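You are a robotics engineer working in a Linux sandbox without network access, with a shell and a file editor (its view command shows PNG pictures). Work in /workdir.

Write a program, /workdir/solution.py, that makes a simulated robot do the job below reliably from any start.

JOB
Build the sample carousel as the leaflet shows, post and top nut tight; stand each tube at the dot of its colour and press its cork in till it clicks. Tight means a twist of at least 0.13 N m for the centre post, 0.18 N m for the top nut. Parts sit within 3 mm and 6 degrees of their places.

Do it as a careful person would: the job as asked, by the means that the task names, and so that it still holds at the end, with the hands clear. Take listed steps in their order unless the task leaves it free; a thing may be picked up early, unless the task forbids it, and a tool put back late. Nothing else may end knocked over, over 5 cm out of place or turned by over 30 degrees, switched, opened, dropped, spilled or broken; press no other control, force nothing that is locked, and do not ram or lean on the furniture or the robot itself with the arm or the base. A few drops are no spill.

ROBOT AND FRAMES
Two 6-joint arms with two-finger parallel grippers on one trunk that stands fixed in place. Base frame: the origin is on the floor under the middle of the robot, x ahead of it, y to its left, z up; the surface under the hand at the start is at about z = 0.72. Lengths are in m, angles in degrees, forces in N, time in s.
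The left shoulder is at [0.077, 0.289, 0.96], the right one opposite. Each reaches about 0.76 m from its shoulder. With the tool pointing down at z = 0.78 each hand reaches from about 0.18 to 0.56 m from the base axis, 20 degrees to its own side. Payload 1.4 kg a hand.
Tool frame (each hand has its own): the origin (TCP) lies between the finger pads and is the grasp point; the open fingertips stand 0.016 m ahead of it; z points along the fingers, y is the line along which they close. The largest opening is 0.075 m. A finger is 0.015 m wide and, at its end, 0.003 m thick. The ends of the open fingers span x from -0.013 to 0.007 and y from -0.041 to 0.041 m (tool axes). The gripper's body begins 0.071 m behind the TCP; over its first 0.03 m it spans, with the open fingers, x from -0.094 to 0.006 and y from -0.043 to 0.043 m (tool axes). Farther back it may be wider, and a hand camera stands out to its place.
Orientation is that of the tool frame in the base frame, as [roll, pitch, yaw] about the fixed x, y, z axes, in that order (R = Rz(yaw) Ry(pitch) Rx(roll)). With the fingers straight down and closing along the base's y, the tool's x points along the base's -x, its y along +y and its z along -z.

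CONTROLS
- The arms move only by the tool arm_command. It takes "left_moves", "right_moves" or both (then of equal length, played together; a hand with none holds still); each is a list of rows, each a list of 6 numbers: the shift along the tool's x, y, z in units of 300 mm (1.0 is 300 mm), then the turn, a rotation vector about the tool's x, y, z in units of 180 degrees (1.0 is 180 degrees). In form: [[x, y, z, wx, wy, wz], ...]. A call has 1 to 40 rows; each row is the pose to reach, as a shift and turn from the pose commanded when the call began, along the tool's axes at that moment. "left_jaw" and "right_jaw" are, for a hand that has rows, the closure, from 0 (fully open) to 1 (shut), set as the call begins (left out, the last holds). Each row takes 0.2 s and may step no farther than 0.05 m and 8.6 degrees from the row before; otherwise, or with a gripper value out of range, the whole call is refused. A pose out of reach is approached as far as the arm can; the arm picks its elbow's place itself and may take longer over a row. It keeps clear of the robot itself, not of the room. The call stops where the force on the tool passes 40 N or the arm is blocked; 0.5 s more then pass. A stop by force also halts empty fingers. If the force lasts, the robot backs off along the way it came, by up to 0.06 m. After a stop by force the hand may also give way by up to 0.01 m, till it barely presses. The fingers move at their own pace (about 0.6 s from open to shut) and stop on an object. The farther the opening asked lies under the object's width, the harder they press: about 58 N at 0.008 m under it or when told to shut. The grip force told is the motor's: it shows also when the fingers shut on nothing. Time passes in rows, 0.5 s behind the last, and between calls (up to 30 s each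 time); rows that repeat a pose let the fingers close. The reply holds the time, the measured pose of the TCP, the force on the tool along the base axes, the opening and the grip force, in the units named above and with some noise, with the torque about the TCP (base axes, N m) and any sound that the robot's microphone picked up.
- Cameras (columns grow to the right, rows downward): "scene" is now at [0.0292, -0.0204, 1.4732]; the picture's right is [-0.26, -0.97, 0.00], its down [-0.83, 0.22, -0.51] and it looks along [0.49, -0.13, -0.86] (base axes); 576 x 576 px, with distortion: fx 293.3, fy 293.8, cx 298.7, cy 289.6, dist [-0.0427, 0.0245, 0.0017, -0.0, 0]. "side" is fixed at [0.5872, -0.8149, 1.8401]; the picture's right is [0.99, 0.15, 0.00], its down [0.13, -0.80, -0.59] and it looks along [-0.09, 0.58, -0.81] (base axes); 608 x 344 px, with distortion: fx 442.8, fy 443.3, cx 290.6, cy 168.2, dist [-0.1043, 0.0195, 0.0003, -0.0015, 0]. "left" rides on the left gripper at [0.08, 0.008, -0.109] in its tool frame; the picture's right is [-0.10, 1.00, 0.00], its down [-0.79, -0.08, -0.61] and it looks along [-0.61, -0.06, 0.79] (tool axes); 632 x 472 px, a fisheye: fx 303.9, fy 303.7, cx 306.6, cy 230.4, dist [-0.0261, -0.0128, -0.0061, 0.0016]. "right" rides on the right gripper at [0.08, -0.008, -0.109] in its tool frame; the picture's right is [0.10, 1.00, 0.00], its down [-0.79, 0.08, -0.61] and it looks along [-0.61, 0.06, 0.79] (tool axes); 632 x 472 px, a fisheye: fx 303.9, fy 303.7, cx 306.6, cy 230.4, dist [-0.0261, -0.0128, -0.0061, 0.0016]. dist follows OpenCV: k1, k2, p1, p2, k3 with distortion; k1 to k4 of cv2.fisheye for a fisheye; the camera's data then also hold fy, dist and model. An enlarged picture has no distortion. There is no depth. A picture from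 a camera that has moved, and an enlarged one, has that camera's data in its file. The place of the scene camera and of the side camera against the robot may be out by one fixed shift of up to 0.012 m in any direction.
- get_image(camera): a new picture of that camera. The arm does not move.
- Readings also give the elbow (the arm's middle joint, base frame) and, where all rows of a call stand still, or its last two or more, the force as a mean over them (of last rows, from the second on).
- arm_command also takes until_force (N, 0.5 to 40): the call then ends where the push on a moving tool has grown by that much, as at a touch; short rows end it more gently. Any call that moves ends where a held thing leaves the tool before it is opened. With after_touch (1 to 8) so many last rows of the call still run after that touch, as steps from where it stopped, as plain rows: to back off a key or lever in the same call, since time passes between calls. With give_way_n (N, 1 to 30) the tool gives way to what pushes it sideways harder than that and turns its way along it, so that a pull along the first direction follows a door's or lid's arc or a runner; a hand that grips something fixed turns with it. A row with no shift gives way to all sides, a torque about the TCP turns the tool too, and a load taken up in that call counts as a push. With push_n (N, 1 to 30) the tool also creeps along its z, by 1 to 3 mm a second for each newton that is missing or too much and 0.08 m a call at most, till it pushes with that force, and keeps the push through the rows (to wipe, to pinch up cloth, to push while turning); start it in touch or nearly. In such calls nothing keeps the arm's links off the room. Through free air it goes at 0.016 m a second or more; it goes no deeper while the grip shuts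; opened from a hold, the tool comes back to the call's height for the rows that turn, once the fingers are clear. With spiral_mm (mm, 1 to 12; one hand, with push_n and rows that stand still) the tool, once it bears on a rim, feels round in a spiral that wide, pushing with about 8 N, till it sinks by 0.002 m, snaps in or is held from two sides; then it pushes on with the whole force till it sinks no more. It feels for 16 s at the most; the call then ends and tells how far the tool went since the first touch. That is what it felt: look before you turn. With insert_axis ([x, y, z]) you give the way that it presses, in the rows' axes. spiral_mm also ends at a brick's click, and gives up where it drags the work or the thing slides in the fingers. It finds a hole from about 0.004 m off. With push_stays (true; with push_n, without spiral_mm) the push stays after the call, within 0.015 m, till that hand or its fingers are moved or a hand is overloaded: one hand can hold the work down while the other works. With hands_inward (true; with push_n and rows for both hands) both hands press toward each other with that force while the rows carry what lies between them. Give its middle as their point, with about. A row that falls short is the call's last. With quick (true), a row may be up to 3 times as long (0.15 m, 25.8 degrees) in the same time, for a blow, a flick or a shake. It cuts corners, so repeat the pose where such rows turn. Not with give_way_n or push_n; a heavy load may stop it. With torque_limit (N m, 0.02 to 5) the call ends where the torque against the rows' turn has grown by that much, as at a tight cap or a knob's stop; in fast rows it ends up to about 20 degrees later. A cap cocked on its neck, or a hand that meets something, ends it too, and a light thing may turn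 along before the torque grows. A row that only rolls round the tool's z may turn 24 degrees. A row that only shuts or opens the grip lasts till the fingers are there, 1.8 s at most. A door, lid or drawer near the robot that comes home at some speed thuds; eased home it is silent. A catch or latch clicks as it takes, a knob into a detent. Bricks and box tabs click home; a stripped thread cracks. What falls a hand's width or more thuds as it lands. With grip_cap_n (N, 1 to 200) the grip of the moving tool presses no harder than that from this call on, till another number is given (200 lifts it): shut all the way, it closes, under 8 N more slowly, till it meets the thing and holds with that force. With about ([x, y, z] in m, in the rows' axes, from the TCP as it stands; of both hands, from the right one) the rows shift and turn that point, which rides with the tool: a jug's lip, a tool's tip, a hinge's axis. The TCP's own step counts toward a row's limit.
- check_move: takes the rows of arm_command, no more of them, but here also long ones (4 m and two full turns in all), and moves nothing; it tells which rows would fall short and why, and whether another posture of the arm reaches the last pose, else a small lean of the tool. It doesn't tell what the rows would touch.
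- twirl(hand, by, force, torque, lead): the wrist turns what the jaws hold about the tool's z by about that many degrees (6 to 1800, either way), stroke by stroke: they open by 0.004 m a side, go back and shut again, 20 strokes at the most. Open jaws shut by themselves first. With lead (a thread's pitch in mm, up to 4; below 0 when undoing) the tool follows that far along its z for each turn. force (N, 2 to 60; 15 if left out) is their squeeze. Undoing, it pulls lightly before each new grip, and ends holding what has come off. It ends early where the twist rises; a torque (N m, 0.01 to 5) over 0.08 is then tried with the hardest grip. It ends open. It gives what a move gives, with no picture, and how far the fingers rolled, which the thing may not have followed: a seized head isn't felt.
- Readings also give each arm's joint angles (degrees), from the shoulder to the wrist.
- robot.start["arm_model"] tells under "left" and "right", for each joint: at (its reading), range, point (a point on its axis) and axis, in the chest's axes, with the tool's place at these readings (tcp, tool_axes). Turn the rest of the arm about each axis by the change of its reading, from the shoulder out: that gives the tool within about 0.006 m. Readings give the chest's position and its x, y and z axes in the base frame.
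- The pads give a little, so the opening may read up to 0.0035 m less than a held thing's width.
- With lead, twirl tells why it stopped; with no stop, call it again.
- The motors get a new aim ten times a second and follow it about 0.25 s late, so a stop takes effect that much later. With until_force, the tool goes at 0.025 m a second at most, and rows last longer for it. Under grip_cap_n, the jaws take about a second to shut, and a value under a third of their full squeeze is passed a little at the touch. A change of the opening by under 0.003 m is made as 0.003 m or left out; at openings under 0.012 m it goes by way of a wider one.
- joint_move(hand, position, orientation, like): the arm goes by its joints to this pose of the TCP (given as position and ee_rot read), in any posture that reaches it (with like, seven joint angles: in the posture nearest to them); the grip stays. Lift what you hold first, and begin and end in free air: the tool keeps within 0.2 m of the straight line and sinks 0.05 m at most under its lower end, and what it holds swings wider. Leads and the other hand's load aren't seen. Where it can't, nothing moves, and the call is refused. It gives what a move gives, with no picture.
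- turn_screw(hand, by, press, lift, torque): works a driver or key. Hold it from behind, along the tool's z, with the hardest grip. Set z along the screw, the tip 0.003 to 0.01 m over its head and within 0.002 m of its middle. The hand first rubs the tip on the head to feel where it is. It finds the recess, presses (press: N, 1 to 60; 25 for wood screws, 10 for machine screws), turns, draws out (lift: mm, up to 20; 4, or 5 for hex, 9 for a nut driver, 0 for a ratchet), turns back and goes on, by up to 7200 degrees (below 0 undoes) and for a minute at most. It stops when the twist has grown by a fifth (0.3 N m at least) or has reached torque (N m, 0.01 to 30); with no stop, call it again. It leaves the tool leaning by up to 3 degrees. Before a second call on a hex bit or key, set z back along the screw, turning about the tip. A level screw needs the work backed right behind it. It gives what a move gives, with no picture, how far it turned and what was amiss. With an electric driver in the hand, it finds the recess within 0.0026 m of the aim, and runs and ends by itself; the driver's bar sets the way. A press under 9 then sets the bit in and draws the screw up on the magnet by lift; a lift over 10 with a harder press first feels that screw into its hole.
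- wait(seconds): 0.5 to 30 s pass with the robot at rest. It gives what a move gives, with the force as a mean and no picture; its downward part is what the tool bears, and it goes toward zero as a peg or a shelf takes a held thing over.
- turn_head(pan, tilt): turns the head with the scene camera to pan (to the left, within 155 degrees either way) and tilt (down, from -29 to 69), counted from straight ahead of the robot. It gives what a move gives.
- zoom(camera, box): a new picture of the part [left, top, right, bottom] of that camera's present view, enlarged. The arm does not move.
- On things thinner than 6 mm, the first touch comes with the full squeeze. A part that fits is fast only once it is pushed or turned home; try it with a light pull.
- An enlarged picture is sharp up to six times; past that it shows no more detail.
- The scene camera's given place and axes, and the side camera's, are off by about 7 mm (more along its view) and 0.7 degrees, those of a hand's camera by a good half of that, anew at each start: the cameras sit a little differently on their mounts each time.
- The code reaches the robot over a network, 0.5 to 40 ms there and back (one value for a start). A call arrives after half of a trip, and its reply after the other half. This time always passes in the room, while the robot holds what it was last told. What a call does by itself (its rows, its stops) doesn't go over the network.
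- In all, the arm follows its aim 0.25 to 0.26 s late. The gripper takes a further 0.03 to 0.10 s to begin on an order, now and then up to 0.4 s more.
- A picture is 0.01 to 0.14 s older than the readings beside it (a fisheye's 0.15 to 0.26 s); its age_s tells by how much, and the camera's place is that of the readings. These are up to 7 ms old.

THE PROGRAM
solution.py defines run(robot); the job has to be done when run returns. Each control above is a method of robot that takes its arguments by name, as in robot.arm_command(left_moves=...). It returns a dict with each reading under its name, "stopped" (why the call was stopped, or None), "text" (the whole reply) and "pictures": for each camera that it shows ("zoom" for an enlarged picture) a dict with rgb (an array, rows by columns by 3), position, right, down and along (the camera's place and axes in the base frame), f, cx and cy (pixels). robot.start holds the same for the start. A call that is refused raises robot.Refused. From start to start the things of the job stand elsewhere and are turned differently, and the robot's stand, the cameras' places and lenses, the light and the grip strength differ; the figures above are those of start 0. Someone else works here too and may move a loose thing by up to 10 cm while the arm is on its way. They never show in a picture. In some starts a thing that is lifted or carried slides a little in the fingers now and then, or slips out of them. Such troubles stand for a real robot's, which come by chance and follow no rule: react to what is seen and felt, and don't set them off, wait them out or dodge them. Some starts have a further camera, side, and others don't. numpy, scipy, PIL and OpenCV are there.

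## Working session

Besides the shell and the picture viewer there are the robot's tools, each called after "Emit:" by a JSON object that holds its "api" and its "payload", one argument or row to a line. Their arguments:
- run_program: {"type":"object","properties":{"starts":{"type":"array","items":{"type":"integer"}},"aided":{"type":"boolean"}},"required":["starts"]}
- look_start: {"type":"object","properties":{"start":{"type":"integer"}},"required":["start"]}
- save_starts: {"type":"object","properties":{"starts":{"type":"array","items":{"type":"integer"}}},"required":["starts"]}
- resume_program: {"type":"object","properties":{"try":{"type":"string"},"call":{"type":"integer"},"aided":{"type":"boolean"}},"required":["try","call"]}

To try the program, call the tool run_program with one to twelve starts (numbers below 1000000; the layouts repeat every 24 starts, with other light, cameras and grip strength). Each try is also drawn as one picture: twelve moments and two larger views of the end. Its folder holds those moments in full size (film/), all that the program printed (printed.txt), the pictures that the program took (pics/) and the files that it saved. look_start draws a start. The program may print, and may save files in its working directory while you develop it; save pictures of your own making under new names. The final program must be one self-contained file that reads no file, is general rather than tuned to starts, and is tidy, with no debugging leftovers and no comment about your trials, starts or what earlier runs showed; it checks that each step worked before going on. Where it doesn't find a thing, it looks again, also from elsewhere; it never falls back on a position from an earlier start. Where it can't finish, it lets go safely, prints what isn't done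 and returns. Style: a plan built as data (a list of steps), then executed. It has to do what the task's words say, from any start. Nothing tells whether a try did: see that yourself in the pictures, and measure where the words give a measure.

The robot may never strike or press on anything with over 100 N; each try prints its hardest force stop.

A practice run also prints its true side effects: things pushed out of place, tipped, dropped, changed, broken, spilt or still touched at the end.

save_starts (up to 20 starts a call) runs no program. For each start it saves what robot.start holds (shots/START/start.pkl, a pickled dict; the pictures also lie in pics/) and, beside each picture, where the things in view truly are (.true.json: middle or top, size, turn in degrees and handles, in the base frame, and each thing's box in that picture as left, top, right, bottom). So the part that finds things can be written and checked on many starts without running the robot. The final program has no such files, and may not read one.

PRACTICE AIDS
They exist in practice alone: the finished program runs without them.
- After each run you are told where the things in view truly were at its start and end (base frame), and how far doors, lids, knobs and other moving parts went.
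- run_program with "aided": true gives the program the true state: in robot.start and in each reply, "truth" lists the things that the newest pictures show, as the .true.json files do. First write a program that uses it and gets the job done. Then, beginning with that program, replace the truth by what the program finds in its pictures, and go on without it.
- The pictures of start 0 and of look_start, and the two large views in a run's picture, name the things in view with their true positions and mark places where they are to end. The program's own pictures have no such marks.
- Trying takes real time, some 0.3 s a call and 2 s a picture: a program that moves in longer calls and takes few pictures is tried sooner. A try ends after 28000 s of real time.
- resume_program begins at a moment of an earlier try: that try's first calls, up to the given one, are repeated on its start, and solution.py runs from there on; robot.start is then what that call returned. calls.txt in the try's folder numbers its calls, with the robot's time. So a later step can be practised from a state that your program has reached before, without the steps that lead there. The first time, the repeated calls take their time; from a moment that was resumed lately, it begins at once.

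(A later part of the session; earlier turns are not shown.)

```bash
cd /workdir && wc -l src/*.py
```

```text
    12 src/00_head.py
   124 src/10_geometry.py
    99 src/15_view.py
   238 src/20_arm.py
   256 src/25_shapes.py
   135 src/30_calibration.py
   283 src/40_world.py
   195 src/45_survey.py
   217 src/50_looking.py
   325 src/60_handling.py
   234 src/70_assembly.py
   110 src/80_plan.py
  2228 total
```

```bash
cd /workdir && cat src/00_head.py src/10_geometry.py src/15_view.py src/20_arm.py
```

```text
"""Builds the sample carousel: post, disc, top nut, seven tubes, seven corks."""

import copy
import itertools
import math
from contextlib import suppress
from dataclasses import dataclass, replace
from functools import lru_cache, partial

import cv2
import numpy as np
from scipy.spatial.transform import Rotation


# ---------------------------------------------------------------------------
# Geometry
# ---------------------------------------------------------------------------

UP = np.array([0.0, 0.0, 1.0])


def unit(v):
    v = np.asarray(v, float)
    return v / np.maximum(np.linalg.norm(v, axis=-1, keepdims=True), 1e-12)


def length(v):
    return float(np.linalg.norm(v))


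def wrap(angle, period=360.0):
    return (angle + period / 2) % period - period / 2


def heading(v):
    return math.degrees(math.atan2(v[1], v[0]))


def toward(azimuth):
    return np.array([math.cos(math.radians(azimuth)), math.sin(math.radians(azimuth)), 0.0])


def rotation(vector):
    return cv2.Rodrigues(np.asarray(vector, float))[0]


def rotvec(R):
    return Rotation.from_matrix(R).as_rotvec()


def about(axis, degrees):
    return rotation(np.asarray(axis, float) * math.radians(degrees))


def frame(R=None, p=None):
    T = np.eye(4)
    if R is not None:
        T[:3, :3] = R
    if p is not None:
        T[:3, 3] = p
    return T


def inverse(T):
    return frame(T[:3, :3].T, -T[:3, :3].T @ T[:3, 3])


def carry(T, points):
    return np.asarray(points, float) @ T[:3, :3].T + T[:3, 3]


def shifted(T, offset):
    return frame(T[:3, :3], T[:3, 3] + offset)


def turned(T, R, pivot):
    """The pose T after a turn R about the point pivot."""
    return frame(R @ T[:3, :3], pivot + R @ (T[:3, 3] - pivot))


def nudge(twist):
    return frame(rotation(twist[3:]), twist[:3])


def twist_of(T):
    return np.r_[T[:3, 3], rotvec(T[:3, :3])]


def skew(v):
    return np.array([[0, -v[2], v[1]], [v[2], 0, -v[0]], [-v[1], v[0], 0.0]])


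def adjoint(T):
    R = T[:3, :3]
    return np.block([[R, skew(T[:3, 3]) @ R], [np.zeros((3, 3)), R]])


def aligning(a, b):
    """The smallest turn that takes direction a to direction b."""
    axis = np.cross(a, b)
    return rotation(unit(axis) * math.atan2(length(axis), a @ b))


def gap(A, B):
    """Distance in metres and angle in degrees between two poses."""
    twist = twist_of(inverse(A) @ B)
    return length(twist[:3]), math.degrees(length(twist[3:]))


def tool_axes(azimuth, lean, roll=0.0):
    """Fingers down, closing level, then leaned so that their tips point toward azimuth."""
    return about(UP, azimuth) @ about([0, 1, 0], -lean) @ np.diag([-1.0, 1, -1]) @ about(UP, roll)


def ring(radius, z=0.0, count=24, centre=(0, 0, 0)):
    a = np.arange(count) * 2 * np.pi / count
    return np.c_[radius * np.cos(a), radius * np.sin(a), np.full(count, z)] + centre


def best_of(options, enough):
    """The best of the (mark, thing) options, or the first whose mark is enough."""
    best = (-math.inf, None)
    for option in options:
        best = max(best, option, key=lambda either: either[0])
        if best[0] >= enough:
            break
    return best


def straight(A, B, step=0.035, turn=7.0):
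    """Poses along the straight way from A to B, without A."""
    distance, angle = gap(A, B)
    count = max(1, math.ceil(max(distance / step, angle / turn)))
    spin = rotvec(A[:3, :3].T @ B[:3, :3])
    return [frame(A[:3, :3] @ rotation(spin * s), A[:3, 3] + (B[:3, 3] - A[:3, 3]) * s)
            for s in np.arange(1, count + 1) / count]


# ---------------------------------------------------------------------------
# Pictures
# ---------------------------------------------------------------------------

class View:
    """A picture with its lens. `told` is the camera pose that came with it, `camera` the best estimate."""

    def __init__(self, picture, source):
        self.source = source
        self.rgb = np.ascontiguousarray(picture["rgb"], np.uint8)
        self.size = np.array(self.rgb.shape[1::-1])
        self.focal = np.array([picture["f"], picture.get("fy", picture["f"])], float)
        self.centre = np.array([picture["cx"], picture["cy"]], float)
        self.model = picture.get("model")
        self.dist = np.array(picture.get("dist", np.zeros(5)), float)
        axes = np.c_[picture["right"], picture["down"], picture["along"]]
        self.told = frame(Rotation.from_matrix(axes).as_matrix(), picture["position"])
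        self.camera = self.told
        self.read = self.tool = self.opening = self.blind = None
        self.smoothed, self.edge_fields = {}, {}

    def pixels(self, points):
        """Pixels of points given in the camera's frame."""
        k = self.dist
        xy = points[..., :2] / np.maximum(points[..., 2:], 1e-6)
        if self.model == "fisheye":
            off_axis = np.linalg.norm(points[..., :2], axis=-1, keepdims=True) + 1e-12
            angle = np.minimum(np.arctan2(off_axis, points[..., 2:]), 1.3)
            xy = points[..., :2] / off_axis * angle * np.polyval([k[3], k[2], k[1], k[0], 1], angle ** 2)
        elif self.model:
            xy = xy * np.polyval([k[4], k[1], k[0], 1], np.minimum((xy ** 2).sum(-1, keepdims=True), 4))
        return xy * self.focal + self.centre

    def project(self, points):
        return self.pixels(carry(inverse(self.camera), points))

    def rays(self, pixels):
        """Unit directions, in the camera's frame, through the pixels."""
        xy = ((np.asarray(pixels, float) - self.centre) / self.focal).reshape(-1, 1, 2)
        if self.model == "fisheye":
            xy = cv2.fisheye.undistortPoints(xy, np.eye(3), self.dist)
        elif self.model:
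            xy = cv2.undistortPoints(xy, np.eye(3), self.dist)
        return unit(np.c_[xy.reshape(-1, 2), np.ones(len(xy))])

    def shows(self, pixels, border=0):
        inside = ((pixels >= border) & (pixels <= self.size - 1 - border)).all(-1)
        if self.blind is not None:
            inside &= sample(self.blind, pixels) < 0.5
        return inside

    def box_around(self, points):
        """A square box in the picture around points given in the camera's frame."""
        pixels = np.clip(self.pixels(points), 0, self.size)
        low, high = pixels.min(0), pixels.max(0)
        half = np.clip((high - low).max() / 2, 55, self.size.min() / 2)
        middle = np.clip((low + high) / 2, half, self.size - half)
        return [int(round(v)) for v in np.r_[middle - half, middle + half]]

    def smooth(self, sigma=1.0):
        if sigma not in self.smoothed:
            self.smoothed[sigma] = cv2.GaussianBlur(self.rgb.astype(np.float32), (0, 0), sigma)
        return self.smoothed[sigma]

    def edges(self, sigma):
        """Per pixel, the doubled angle of the edge's normal, as a vector that is short where the edge is faint."""
        if sigma not in self.edge_fields:
            image = self.smooth(sigma)
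            gx, gy = (cv2.Sobel(image, cv2.CV_32F, *order, scale=1 / 8) for order in ((1, 0), (0, 1)))
            xx, yy, xy = (gx * gx).sum(2), (gy * gy).sum(2), (gx * gy).sum(2)
            self.edge_fields[sigma] = np.dstack([xx - yy, 2 * xy]) / (xx + yy + (3 / sigma) ** 2)[..., None]
        return self.edge_fields[sigma]


def sample(image, pixels):
    """Interpolated values of an image at an array of pixels of any shape."""
    flat = np.clip(np.reshape(pixels, (-1, 2)), -9, 9999).astype(np.float32)
    grid = np.resize(flat, (len(flat) // 1024 + 1, 1024, 2))
    values = cv2.remap(image, grid[..., 0], grid[..., 1], cv2.INTER_LINEAR, borderMode=cv2.BORDER_REPLICATE)
    return values.reshape(-1, *image.shape[2:])[:len(flat)].reshape(pixels.shape[:-1] + image.shape[2:])


def hue_saturation(rgb):
    hsv = cv2.cvtColor(np.asarray(rgb, np.float32).reshape(-1, 1, 3), cv2.COLOR_RGB2HSV).reshape(np.shape(rgb))
    return hsv[..., 0], hsv[..., 1]


def peaks(score, radius, floor):
    """Row and column of the local maxima of a map, best first."""
    score = np.asarray(score, np.float32)
    disc = cv2.getStructuringElement(cv2.MORPH_ELLIPSE, (2 * radius + 1, 2 * radius + 1))
    cells = np.argwhere((score >= cv2.dilate(score, disc)) & (score > floor))
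    found = []
    for cell in cells[np.argsort(-score[tuple(cells.T)])]:
        if all(length(cell - other) > radius for other in found):
            found.append(cell)
    return np.array(found, int).reshape(-1, 2)


# ---------------------------------------------------------------------------
# One arm: kinematics, its calibration, motion
# ---------------------------------------------------------------------------

SHOULDER_OUT, SHOULDER_UP, UPPER_ARM = 0.02, 0.0409, 0.264
FOREARM = np.array([0.245, 0.0, 0.06])
WRIST_LINK, ROLL_LINK = 0.074, 0.0353
FLANGE = frame([[0, 0, 1], [0, 1, 0], [-1, 0, 0]], [0.131, 0, -0.044])
JOINT_AXES = np.eye(3)[[2, 1, 1, 1, 2, 0]]
JOINT_TURNS = np.array([skew(axis) for axis in JOINT_AXES])
JOINT_STIFFNESS = np.array([80, 80, 80, 10, 10, 10])
ELBOW_STRAIGHT = math.degrees(math.atan2(FOREARM[2], FOREARM[0]))
ELBOW_LEAST = 31  # any straighter, and the aim of the sagging arm is out of reach
FULL_OPENING = 0.075
MAX_ROWS = 40


class Trouble(Exception):
    """A step did not go as planned."""


class Stopped(Trouble):
    """The robot ended a move early."""


class Unseen(Trouble):
    """A picture does not show a thing where it was expected."""

    def __init__(self, thing):
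        super().__init__(f"the {thing.kind} is not seen where it should be")
        self.thing = thing


class Hand:
    """An arm with its gripper and camera.

    Poses are true poses of the fingers in the room, unless they are called `read`:
    those are what the motors report. The links' `flaws` and the camera's place `eye` convert between the two.
    """

    def __init__(self, robot, side):
        start = robot.start
        model = start["arm_model"][side]
        self.robot, self.side = robot, side
        self.sign = 1 if side == "left" else -1
        self.senses = np.array([-self.sign, 1, 1, 1, self.sign, -self.sign])
        self.root = np.add(start["chest position"], model["point"][0])
        self.bones = np.array([frame(p=p) for p in (self.root, [SHOULDER_OUT, 0, SHOULDER_UP], [0, 0, UPPER_ARM], FOREARM,
                                                    [WRIST_LINK, 0, 0], [ROLL_LINK, 0, 0])] + [FLANGE])
        self.limits = np.delete(np.array(model["range"], float), 2, axis=0)
        self.limits[2, 0] = ELBOW_LEAST
        self.reply = start
        self.lens = View(start["pictures"][side], side)
        self.mount = inverse(self.read) @ self.lens.told
        self.eye = self.mount.copy()
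        self.flaws = np.eye(4)
        self.aim, self.still = self.read, True
        self.load = self.load_pose = None
        self.clicked, self.goal, self.snags = False, self.read, []

    # Kinematics

    def links(self, joints, flaws=np.eye(4)):
        """Frames of the six links and of the tool."""
        angles = np.radians((joints - [0, 0, 90, 0, 90, 0]) * self.senses)[:, None, None]
        steps = self.bones.copy()
        steps[:6, :3, :3] += np.sin(angles) * JOINT_TURNS + (1 - np.cos(angles)) * JOINT_TURNS @ JOINT_TURNS
        return list(itertools.accumulate(steps @ flaws, np.matmul))

    def joints(self, read):
        """Joint angles for a read pose; beyond reach the elbow comes out past straight."""
        R = read[:3, :3]
        wrist = read[:3, 3] - (FLANGE[0, 3] + ROLL_LINK) * R[:, 2] + FLANGE[2, 3] * R[:, 0] - self.root
        swing = math.atan2(wrist[1], wrist[0])
        R = rotation([0, 0, -swing]) @ R
        side = math.asin(min(1.0, max(-1.0, R[1, 2])))
        pitch = math.atan2(-R[2, 2], R[0, 2])
        out = math.hypot(wrist[0], wrist[1]) - SHOULDER_OUT - WRIST_LINK * math.cos(pitch)
        up = wrist[2] - SHOULDER_UP + WRIST_LINK * math.sin(pitch)
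        span, fore = math.hypot(out, up), length(FOREARM)
        cosine = (UPPER_ARM ** 2 + span ** 2 - fore ** 2) / (2 * UPPER_ARM * span)
        upper = math.pi / 2 - math.atan2(up, out) - math.acos(min(1.0, cosine))
        lower = math.radians(ELBOW_STRAIGHT) - math.atan2(up - UPPER_ARM * math.cos(upper),
                                                          out - UPPER_ARM * math.sin(upper))
        rest = (rotation([0, pitch, 0]) @ rotation([0, 0, side])).T @ R
        joints = np.degrees([-self.sign * swing, upper, lower - upper + math.pi / 2, pitch - lower,
                             math.pi / 2 + self.sign * side, -self.sign * math.atan2(rest[2, 1], rest[1, 1])])
        joints[2] -= 100 * max(0.0, span - UPPER_ARM - fore)
        joints[3] = wrap(joints[3])
        return joints

    def distortion(self, read):
        """The true tool frame, seen from the read one."""
        joints = self.joints(read)
        return inverse(self.links(joints)[-1]) @ self.links(joints, self.flaws)[-1] @ self.mount @ inverse(self.eye)

    def to_read(self, pose, rounds=2):
        read = pose
        for _ in range(rounds):
            read = pose @ inverse(self.distortion(read))
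        return read

    def posture(self, pose):
        return self.joints(self.to_read(pose, 1))

    def pressing(self, read, push):
        """The aim beyond a read pose at which the soft joints press straight down with push newtons."""
        joints = self.joints(read)
        links = self.links(joints)
        levers = np.array([np.cross(T[:3, :3] @ axis, links[-1][:3, 3] - T[:3, 3]) for T, axis in zip(links, JOINT_AXES)])
        bends = np.degrees(-push * levers[:, 2] * self.senses / JOINT_STIFFNESS)
        return read @ inverse(links[-1]) @ self.links(joints + bends)[-1]

    def slack(self, joints):
        """Degrees to the nearest joint limit; the elbow's count half, as its last ones add no reach."""
        room = np.minimum(joints - self.limits[:, 0], self.limits[:, 1] - joints)
        room[2] /= 2
        return float(room.min())

    def bearing(self, point):
        return heading(point - self.root)

    def snagged(self, pose):
        """From 0 up, how much a pose is like the goals on the way to which something went wrong."""
        return sum(math.exp(-(length((pose - snag)[:2, 3]) / 0.05) ** 2 - np.square(pose - snag)[:3, :3].sum() / 0.09)
                   for snag in self.snags)

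    # Readings

    @property
    def read(self):
        R = Rotation.from_euler("xyz", self.reply[self.side + "_ee_rot"], degrees=True).as_matrix()
        return frame(R, self.reply[self.side + "_position"])

    @property
    def pose(self):
        return self.read @ self.distortion(self.read)

    @property
    def opening(self):
        return self.reply[self.side + "_width"]

    @property
    def holds(self):
        return self.load is not None and self.opening > self.load.grip.width / 2

    @property
    def torque(self):
        return np.array(self.reply[self.side + "_torque"])

    # Motion

    def take(self, reply):
        """Notes a reply. After a stop the robot aims at where the tool is."""
        self.reply = reply
        self.clicked |= any(sound in str(reply.get("heard")) for sound in ("snap", "click"))
        if reply["stopped"]:
            self.anchor()
            raise Stopped(f"the {self.side} hand: {reply['stopped']}")

    def play(self, aims, opening=None, **options):
        """Runs on from the last aim through further ones."""
        if opening is not None:
            options[self.side + "_jaw"] = float(np.clip(1 - opening / FULL_OPENING, 0, 1))
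        self.still = False
        for first in range(0, len(aims), MAX_ROWS):
            batch = aims[first:first + MAX_ROWS]
            rows = [twist_of(inverse(self.aim) @ T) / np.repeat([0.3, np.pi], 3) for T in batch]
            self.aim = batch[-1]
            self.take(self.robot.arm_command(**{self.side + "_moves": np.round(rows, 6).tolist()}, **options))

    def anchor(self):
        """In free air: counts the aim from where the tool is, which cancels the arm's sag."""
        self.aim = self.read

    def follow(self, poses, push=0.0, step=0.01, turn=7.0, **options):
        """Moves straight through the poses, pressing down with push newtons."""
        self.goal = poses[-1]
        stops = [self.aim] + [self.pressing(self.to_read(pose), push) for pose in poses]
        self.play([T for A, B in zip(stops, stops[1:]) for T in straight(A, B, step, turn)], **options)

    def slide(self, pose, step=0.01):
        """A straight move that starts in free air."""
        self.anchor()
        self.follow([pose], step=step)

    def rise(self, height):
        """Straight up by a height, or as far as the arm reaches."""
        poses = [shifted(self.pose, z * UP) for z in np.linspace(0, height, 12)]
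        reached = [pose for pose in poses if self.slack(self.posture(pose)) > 2]
        for _ in range(3 if reached else 0):
            self.slide(reached[-1])
            if self.pose[2, 3] > reached[-1][2, 3] - 0.008:
                break

    def settle(self, pose, tolerance=0.0008, tries=3):
        """Small corrections until friction lets the arm rest at the pose."""
        for _ in range(tries):
            distance, angle = gap(self.pose, pose)
            if distance < tolerance and angle < tolerance * 1000:
                break
            self.slide(pose)

    def jaws(self, opening, **options):
        self.play([self.aim] * 3, opening, **options)

    def pause(self, seconds=0.5):
        self.take(self.robot.wait(seconds=seconds))

    def come_to_rest(self):
        """Pictures are older than their readings, so the arm has to have stood still for a while."""
        for _ in range(6):
            if self.still:
                break
            before = self.read
            self.pause()
            self.still = gap(before, self.read)[0] < 0.0015

    # Pictures

    def look(self, points=None):
        """A picture of the hand's camera, enlarged on the given points of the room if there are any."""
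        self.come_to_rest()
        if points is None:
            picture = self.robot.get_image(camera=self.side)["pictures"][self.side]
        else:
            box = self.lens.box_around(carry(inverse(self.pose @ self.eye), points))
            picture = self.robot.zoom(camera=self.side, box=box)["pictures"]["zoom"]
        view = View(picture, self.side)
        view.read, view.opening = view.told @ inverse(self.mount), self.opening
        self.locate(view)
        return view

    def locate(self, view):
        view.tool = view.read @ self.distortion(view.read)
        view.camera = view.tool @ self.eye
```

```bash
cd /workdir && cat src/25_shapes.py src/30_calibration.py
```

```text
# ---------------------------------------------------------------------------
# The parts, and fitting their outlines to pictures
# ---------------------------------------------------------------------------

TABLE = 0.72
BASE_TOP, DOT_CIRCLE, POCKET_CIRCLE = 0.02, 0.079, 0.052
HUES = {"green": 125, "yellow": 48, "red": 0, "purple": 275, "orange": 25, "blue": 220, "pink": 335}
COLOURS = list(HUES)


@dataclass(frozen=True)
class Shape:
    """A turned part: (radius, height) along its outside from the foot up, and flat rings (x, y, z, radius)."""

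    profile: tuple
    rings: tuple = ()
    clear_above: float = 1.0
    holes: tuple = ()

    @property
    def height(self):
        return self.profile[-1][1]

    @property
    def radius(self):
        return max(r for r, _ in self.profile)

    def drums(self):
        """(radius, foot, top) of the cylinders that lie within the part."""
        return [(min(r0, r1), z0, z1) for (r0, z0), (r1, z1) in zip(self.profile, self.profile[1:]) if z1 > z0]

    def hull(self, pose, margin=0.0):
        r = self.radius + margin
        return carry(pose, np.r_[ring(r, -margin, 12), ring(r, self.height + margin, 12)])

    def outline(self, eye, spacing=0.002):
        """Points on the edges as seen from eye, and the directions of these edges."""
        points, directions = [], []
        for x, y, z, r in [(0, 0, z, r) for r, z in self.profile] + list(self.rings + self.holes):
            circle = ring(1.0, 0, int(np.clip(2 * np.pi * r / spacing, 12, 60)))
            points.append(r * circle + [x, y, z])
            directions.append(np.cross(UP, circle))
        for (r0, z0), (r1, z1) in zip(self.profile, self.profile[1:]):
            if z1 - z0 < 2 * spacing:
                continue
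            cosine = (r0 + (r1 - r0) * (eye[2] - z0) / (z1 - z0)) / max(length(eye[:2]), 1e-6)
            steps = np.linspace(0, 1, int((z1 - z0) / spacing) + 2)[1:-1, None]
            for side in (-1, 1) if abs(cosine) < 1 else ():
                out = toward(heading(eye) + side * math.degrees(math.acos(cosine)))
                foot, top = r0 * out + z0 * UP, r1 * out + z1 * UP
                points.append(foot + steps * (top - foot))
                directions.append(np.tile(unit(top - foot), (len(steps), 1)))
        return np.concatenate(points), np.concatenate(directions)

    def hides(self, pose, points, eye, swell=-0.0002):
        """Which points of the room the part, standing at pose, hides from eye."""
        start = carry(inverse(pose), points)
        way = carry(inverse(pose), eye) - start
        way[np.abs(way[:, 2]) < 1e-9, 2] = 1e-9
        nearest = -(start[:, :2] * way[:, :2]).sum(1) / ((way[:, :2] ** 2).sum(1) + 1e-12)
        hidden = np.zeros(len(start), bool)
        for radius, foot, top in self.drums():
            levels = np.array([[foot + 1e-5], [min(top, self.clear_above) - 1e-5]])
            ends = np.sort((levels - start[:, 2]) / way[:, 2], axis=0).clip(0, 1)
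            closest = start[:, :2] + nearest.clip(*ends)[:, None] * way[:, :2]
            hits = (ends[1] > ends[0]) & (np.linalg.norm(closest, axis=1) < radius + swell)
            for x, y, _, bore in self.holes:
                hits &= np.linalg.norm(start[:, :2] + ends[..., None] * way[:, :2] - [x, y], axis=2).max(0) > bore - swell
            hidden |= hits
        return hidden


@dataclass
class Stack:
    """Parts that are fixed to each other, as pairs of shape and pose."""

    parts: list

    def outline(self, eye):
        outlines = [(T, *shape.outline(carry(inverse(T), eye))) for shape, T in self.parts]
        return (np.concatenate([carry(T, points) for T, points, _ in outlines]),
                np.concatenate([directions @ T[:3, :3].T for T, _, directions in outlines]))

    def hides(self, pose, points, eye):
        return np.any([shape.hides(pose @ T, points, eye) for shape, T in self.parts], axis=0)


def seven(circle, z, radius):
    return tuple((*point, radius) for point in ring(circle, z, 7))


def millimetres(*pairs):
    return tuple((radius / 1000, height / 1000) for radius, height in pairs)


BASE = Shape(millimetres((89.7, 0), (89.7, 20)),
             seven(DOT_CIRCLE, BASE_TOP, 0.0085) + seven(POCKET_CIRCLE, BASE_TOP, 0.0132))
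POST = Shape(millimetres((10.95, 0), (10.95, 50), (2.9, 50), (2.9, 75.45), (2, 77)))
DISC = Shape(millimetres((71.7, 0), (71.7, 6), (10.4, 6), (10.4, 18)),
             ((0, 0, 0.018, 0.0034),), holes=seven(POCKET_CIRCLE, 0.006, 0.01365))
NUT = Shape(millimetres((10, 0), (10, 12), (15, 17), (15, 30), (12, 34)))
TUBE = Shape(millimetres((12.5, 0), (12.7, 24.8), (12.7, 61.7), (12.5, 95)), ((0, 0, 0.0788, 0.0107),), 0.0788)
CORK = Shape(millimetres((9.2, 0), (10.3, 2.7), (10.3, 12), (15, 12), (15, 24.5), (13.5, 26)))
FINISHED_CAROUSEL = Shape(millimetres((72, 0), (72, 123)))

FINGER_LENGTH = np.array([-110, -52, -36, -20, -9, 0, 8, 14, 16]) / 1000
FINGER_BACK = np.array([-94, -94, -50, -30.7, -23.4, -17.6, -10.4, -4.9, -3]) / 1000
FINGER_THICKNESS = np.array([26, 26, 17.9, 11.1, 7.1, 5.8, 4.2, 3.2, 2.8]) / 1000
FINGER_FRONT, BODY_FRONT = 0.005, -0.056


@dataclass
class Fingers:
    """The fingers' outline in the tool's frame, as the hand's own camera sees it."""

    opening: float

    def outline(self, eye):
        outer = np.c_[np.full(6, FINGER_FRONT), FINGER_THICKNESS[2:-1], FINGER_LENGTH[2:-1]]
        inner = np.c_[FINGER_BACK[3:-1], np.zeros(5), FINGER_LENGTH[3:-1]]
        tip = np.array([[FINGER_FRONT, 0.0022, 0.015], [FINGER_FRONT, 0.0003, 0.015]])
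        lines = [(line + [0, self.opening / 2, 0]) * [1, side, 1] for line in (outer, inner, tip) for side in (-1, 1)]
        pieces = [piece for line in lines for piece in zip(line, line[1:])]
        return (np.concatenate([np.linspace(a, b, 8)[1:-1] for a, b in pieces]),
                np.repeat([unit(b - a) for a, b in pieces], 6, axis=0))

    def hides(self, pose, points, eye):
        return np.zeros(len(points), bool)


def gripper_hides(view, points, margin=0.002):
    """Which points of the room lie behind the fingers or the body of the hand that took the view."""
    eye = (inverse(view.tool) @ view.camera)[:3, 3]
    rays = unit(carry(inverse(view.tool), points) - eye)
    depths = np.arange(0.07, 0.19, 0.003)
    x, y, z = (eye + rays[:, None] * depths[:, None]).T
    before = depths[:, None] < np.linalg.norm(points - view.camera[:3, 3], axis=1) - margin
    aside = np.abs(y) - view.opening / 2
    finger = (aside > -margin / 2) & (aside < np.interp(z, FINGER_LENGTH, FINGER_THICKNESS) + margin)
    within = (x < FINGER_FRONT + margin) & (x > np.interp(z, FINGER_LENGTH, FINGER_BACK) - margin)
    return (before & within & (z < FINGER_LENGTH[-1] + margin) & (finger | (z < BODY_FRONT))).any(0)


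def doubled(normals):
    x, y = normals[..., 0], normals[..., 1]
    return np.stack([x * x - y * y, 2 * x * y], -1)


def seen_outline(shape, pose, view, others=()):
    """The outline points that the view shows: in the part's frame, as pixels, and their normals there."""
    eye = view.camera[:3, 3]
    local, directions = shape.outline(carry(inverse(pose), eye))
    points = carry(pose, local)
    pixels = view.project(points)
    along = view.project(carry(pose, local + 1e-4 * directions)) - pixels
    keep = view.shows(pixels, 4) & ~shape.hides(pose, points, eye)
    for other in others:
        keep &= ~other.shape.hides(other.pose, points, eye, 0.0008)
    if view.tool is not None:
        keep &= ~gripper_hides(view, points)
    return local[keep], pixels[keep], unit(along[keep, ::-1] * [1, -1])


def pixels_per_metre(view, point):
    return view.focal[0] / length(point - view.camera[:3, 3])


def search(shape, pose, views, radius, others=(), across=UP):
    """The pose, shifted across a direction by up to radius, whose outline meets the most edges; and how well."""
    step = max(0.0008, radius / 20)
    shifts = np.mgrid[-radius:radius + 1e-6:step, -radius:radius + 1e-6:step, 0:1].reshape(3, -1).T
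    shifts = shifts @ aligning(UP, unit(across)).T
    total, count = -0.05 * np.linalg.norm(shifts, axis=1) / radius, 0.2
    for view in views:
        local, _, normals = seen_outline(shape, pose, view, others)
        if len(local) >= 15:
            edges = view.edges(max(1, round(0.6 * step * pixels_per_metre(view, pose[:3, 3]))))
            moved = view.project(carry(pose, local) + shifts[:, None])
            total, count = total + (sample(edges, moved) * doubled(normals)).sum(2).mean(1), count + 1
    return shifted(pose, shifts[total.argmax()]), total.max() / count


def nearest_edges(image, pixels, normals, reach):
    """How far along each normal the best edge within reach lies, and how steep it is."""
    steps = np.arange(-reach - 1.5, reach + 1.6, 0.5)
    profiles = sample(image, pixels[:, None] + steps[:, None] * normals[:, None])
    slopes = np.linalg.norm(profiles[:, 2:] - profiles[:, :-2], axis=2)
    before, at, after = slopes[:, :-2], slopes[:, 1:-1], slopes[:, 2:]
    crests = np.sqrt(at) * (at >= np.maximum(before, after)) * np.exp(-(steps[2:-2] / reach) ** 2)
    best = np.arange(len(pixels)), crests.argmax(1)
    fine = (before[best] - after[best]) / np.minimum(2 * (before[best] - 2 * at[best] + after[best]), -1e-6)
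    return steps[2:-2][best[1]] + 0.5 * fine.clip(-1, 1), at[best] * (crests[best] > 0)


def on_edges(shape, pose, view, others):
    """For each outline point that the view shows, how well it lies along an edge (up to 1), and its normal."""
    _, pixels, normals = seen_outline(shape, pose, view, others)
    edges = view.edges(max(1, round(0.0003 * pixels_per_metre(view, pose[:3, 3]))))
    return (sample(edges, pixels) * doubled(normals)).sum(1), normals


def agreement(shape, pose, views, others=()):
    """How much of the outline lies along edges, counted for the direction in which the least of it does."""
    shares = []
    for marks, normals in (on_edges(shape, pose, view, others) for view in views):
        if len(marks) >= 15:
            weights = (normals @ ring(1.0, 0, 24)[:12, :2].T) ** 4
            shares.append((marks @ weights / (weights.sum(0) + 1)).min())
    return float(np.mean(shares)) if shares else 0.0


def fit(shape, pose, views, doubt, others=(), reaches=(0.002, 0.0012, 0.0007, 0.0005), prior=None):
    """Moves the pose until the outline lies on the views' edges; also tells its agreement with them.

    doubt is how far off the prior, or else the pose, may be: three shifts and three turns in the part's axes.
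    """
    first = pose if prior is None else prior
    for reach in np.repeat(reaches, 2):
        stiffness = np.diag(1 / np.square(doubt))
        pull = stiffness @ twist_of(inverse(pose) @ first)
        for view in views:
            local, pixels, normals = seen_outline(shape, pose, view, others)
            if len(local) < 15:
                continue
            scale = pixels_per_metre(view, pose[:3, 3])
            image = view.smooth(max(1.0, round(0.00025 * scale, 0)))
            offsets, steepness = nearest_edges(image, pixels, normals, max(reach * scale, 1.5))
            effect = np.stack([((view.project(carry(pose @ nudge(e), local)) - pixels) * normals).sum(1)
                               for e in 1e-5 * np.eye(6)], 1) / 1e-5
            clear = np.clip(steepness - 1, 0, 2) / 2
            weights = clear / (1 + (2.5 * offsets / (reach * scale)) ** 2) * 30 / len(local) / (0.0002 * scale) ** 2
            stiffness += effect.T @ (effect * weights[:, None])
            pull += effect.T @ (offsets * weights)
        pose = pose @ nudge(np.linalg.solve(stiffness, pull))
    return pose, agreement(shape, pose, views, others)


def sight(shape, guesses, view, radius, doubt, others=()):
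    """Pose and agreement of a part that lies within radius of one of the guesses; doubt(pose) is as for fit.

    The first guess is the likeliest, and wins where another agrees only a little better.
    """
    across = view.camera[:3, 3] - guesses[0][:3, 3]
    found = [(*search(shape, guess, [view], radius, others, across), guess) for guess in guesses]
    fits = [fit(shape, pose, [view], doubt(guess), others, prior=guess)
            for pose, _, guess in found[:1] + sorted(found[1:], key=lambda result: -result[1])[:3]]
    best = max(fits, key=lambda result: result[1])
    return best if best[1] > fits[0][1] + 0.04 else fits[0]


def right_way_round(shape, pose, middle, view, doubt, others):
    """Of a lying part's two directions, the one for which the view shows more edges and lacks fewer."""
    other_way = sight(shape, [turned(pose, about(UP, 180), carry(pose, middle * UP))], view, 0.005, doubt, others)[0]
    return max(pose, other_way, key=lambda either: (on_edges(shape, either, view, others)[0] - 0.35).sum())


# ---------------------------------------------------------------------------
# Calibration: the base's dots show where each hand's camera truly is
# ---------------------------------------------------------------------------

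class Plan:
    """A level grid over the table, onto which pictures are laid."""

    def __init__(self, low, high, cell):
        self.low, self.cell = np.array(low, float), cell
        self.xy = np.moveaxis(np.mgrid[low[0]:high[0]:cell, low[1]:high[1]:cell], 0, -1)

    def points(self, z):
        return np.dstack([self.xy, np.full(self.xy.shape[:2], z)])

    def picture(self, view, z):
        """The view as if all that it shows lay at height z, and the cells that it covers."""
        pixels = view.project(self.points(z)).astype(np.float32)
        return sample(view.smooth(0.6), pixels), view.shows(pixels, 3)

    def place(self, cell, z):
        return np.r_[self.low + np.multiply(cell, self.cell), z]


def dot_candidates(view, z):
    """Places and hues of the coloured spots of about a dot's size."""
    plan = Plan((0.1, -0.5), (0.85, 0.5), 0.0015)
    image, covered = plan.picture(view, z)
    inner, outer = (cv2.GaussianBlur(image, (0, 0), size / plan.cell) for size in (0.004, 0.008))
    contrast = (inner - outer).max(2) / (outer.mean(2) + 20)
    hue, saturation = hue_saturation(inner)
    cells = peaks(contrast * covered * (saturation > 0.15), 7, 0.05)[:150]
    return np.array([plan.place(cell, z) for cell in cells]).reshape(-1, 3), hue[tuple(cells.T)]


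def spot_base(view):
    """A rough pose of the base from its ring of coloured dots, or None."""
    spots, hues = dot_candidates(view, TABLE + BASE_TOP)
    dots = ring(DOT_CIRCLE, BASE_TOP, 7)
    places, pattern = spots[:, 0] + 1j * spots[:, 1], dots[:, 0] + 1j * dots[:, 1]
    off_hue = np.abs(wrap(hues - np.array(list(HUES.values()))[:, None]))
    best_score, best = 3.2, None
    for (k, i), (m, j) in itertools.combinations(np.argwhere(off_hue < 22), 2):
        if (m - k) % 7 not in (2, 3, 4, 5):
            continue
        scale = (places[j] - places[i]) / (pattern[m] - pattern[k])
        if abs(abs(scale) - 1) < 0.15:
            expected = places[i] + scale * (pattern - pattern[k])
            match = 1 - (np.abs(expected[:, None] - places) / 0.014) ** 2 - (off_hue / 35) ** 2
            if match.max(1).clip(0).sum() > best_score:
                best_score, best = match.max(1).clip(0).sum(), match
    if best is None or (best.max(1) > 0).sum() < 5:
        return None
    found = best.max(1) > 0
    rays = carry(inverse(view.camera), spots[best.argmax(1)[found]])
    _, turns, shifts, _ = cv2.solvePnPGeneric(dots[found], rays[:, :2] / rays[:, 2:], np.eye(3), None,
                                              flags=cv2.SOLVEPNP_IPPE)
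    poses = [view.camera @ frame(rotation(turn.ravel()), shift.ravel()) for turn, shift in zip(turns, shifts)]
    return max(poses, key=lambda pose: pose[2, 2])


def sight_base(view):
    """The base's pose in the camera's frame, or None."""
    pose = spot_base(view)
    if pose is None:
        return None
    pose, share = fit(BASE, pose, [view], [0.05] * 3 + [0.3] * 3, reaches=(0.004, 0.003, 0.002, 0.001, 0.0005))
    return inverse(view.camera) @ pose if share > 0.45 else None


class Calibration:
    """Small twists of all links of both arms, estimated together with the base's pose."""

    NOISE = np.repeat([0.0007, math.radians(0.1)], 3)
    LINK_DOUBT = np.r_[np.c_[np.full((6, 3), 0.002), np.radians(0.15 + 1.85 * JOINT_AXES)].ravel(),
                       [0.004] * 3, [math.radians(0.5)] * 3]
    DOUBT = np.r_[LINK_DOUBT, LINK_DOUBT, 0.1, 0.1, 1e-4, 1e-4, 1e-4, 0.5]

    def __init__(self, hands, base):
        self.hands, self.sightings = hands, []
        for hand in hands:
            hand.flaws = np.eye(4)
        self.guess = frame(about(UP, heading(base[:3, 0])), [base[0, 3], base[1, 3], TABLE])
        self.state = np.zeros(len(self.DOUBT))
        self.covariance = np.diag(self.DOUBT ** 2)

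    @property
    def base(self):
        return self.guess @ nudge(self.state[-6:])

    def effect(self, hand, read):
        """How the unknowns shift the base as seen from a read pose, in units of the noise; and the camera's pose."""
        links = hand.links(hand.joints(read), hand.flaws)
        first = self.hands.index(hand) * len(self.LINK_DOUBT)
        rows = np.zeros((6, len(self.state)))
        rows[:, first:first + len(self.LINK_DOUBT)] = np.hstack([adjoint(inverse(self.base) @ T) for T in links])
        rows[:, -6:] = -np.eye(6)
        return rows / self.NOISE[:, None], links[-1] @ hand.mount

    def news(self, hand, read):
        """How much a look from a read pose would tell."""
        rows = self.effect(hand, read)[0]
        return np.linalg.slogdet(np.eye(6) + rows @ self.covariance @ rows.T)[1]

    def add(self, hand, read, sighting):
        self.sightings.append((hand, read, sighting))
        for _ in range(4):
            stiffness, pull, misses = np.diag(self.DOUBT ** -2.0), -self.state / self.DOUBT ** 2, []
            for viewer, viewpoint, seen in self.sightings:
                rows, camera = self.effect(viewer, viewpoint)
                miss = twist_of(inverse(camera @ seen) @ self.base) / self.NOISE
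                stiffness += rows.T @ rows
                pull += rows.T @ miss
                misses.append(length(miss))
            self.covariance = np.linalg.inv(stiffness)
            self.state += self.covariance @ pull
            for viewer, twists in zip(self.hands, self.state[:-6].reshape(2, 7, 6)):
                viewer.flaws = np.array([nudge(twist) for twist in twists])
        if max(misses) > 20:
            raise Trouble("the base has moved between two looks")


def locate_fingers(hand, views):
    """Finds where the camera sits on the hand: in the mean of several views only the fingers stay sharp."""
    mean = copy.copy(hand.lens)
    mean.rgb = (255 * np.mean([np.sqrt(view.rgb / 255) for view in views], axis=0)).astype(np.uint8)
    mean.camera, mean.smoothed, mean.edge_fields = hand.mount, {}, {}
    fingers = Fingers(views[0].opening)
    fits = [fit(fingers, search(fingers, frame(p=z * UP), [mean], 0.014)[0], [mean], [0.004] * 3 + [0.006] * 3)
            for z in (-0.006, 0, 0.006)]
    pose, share = max(fits, key=lambda result: result[1])
    if share < 0.2:
        raise Trouble(f"the {hand.side} camera does not show the fingers")
    hand.eye = inverse(pose) @ hand.mount
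```

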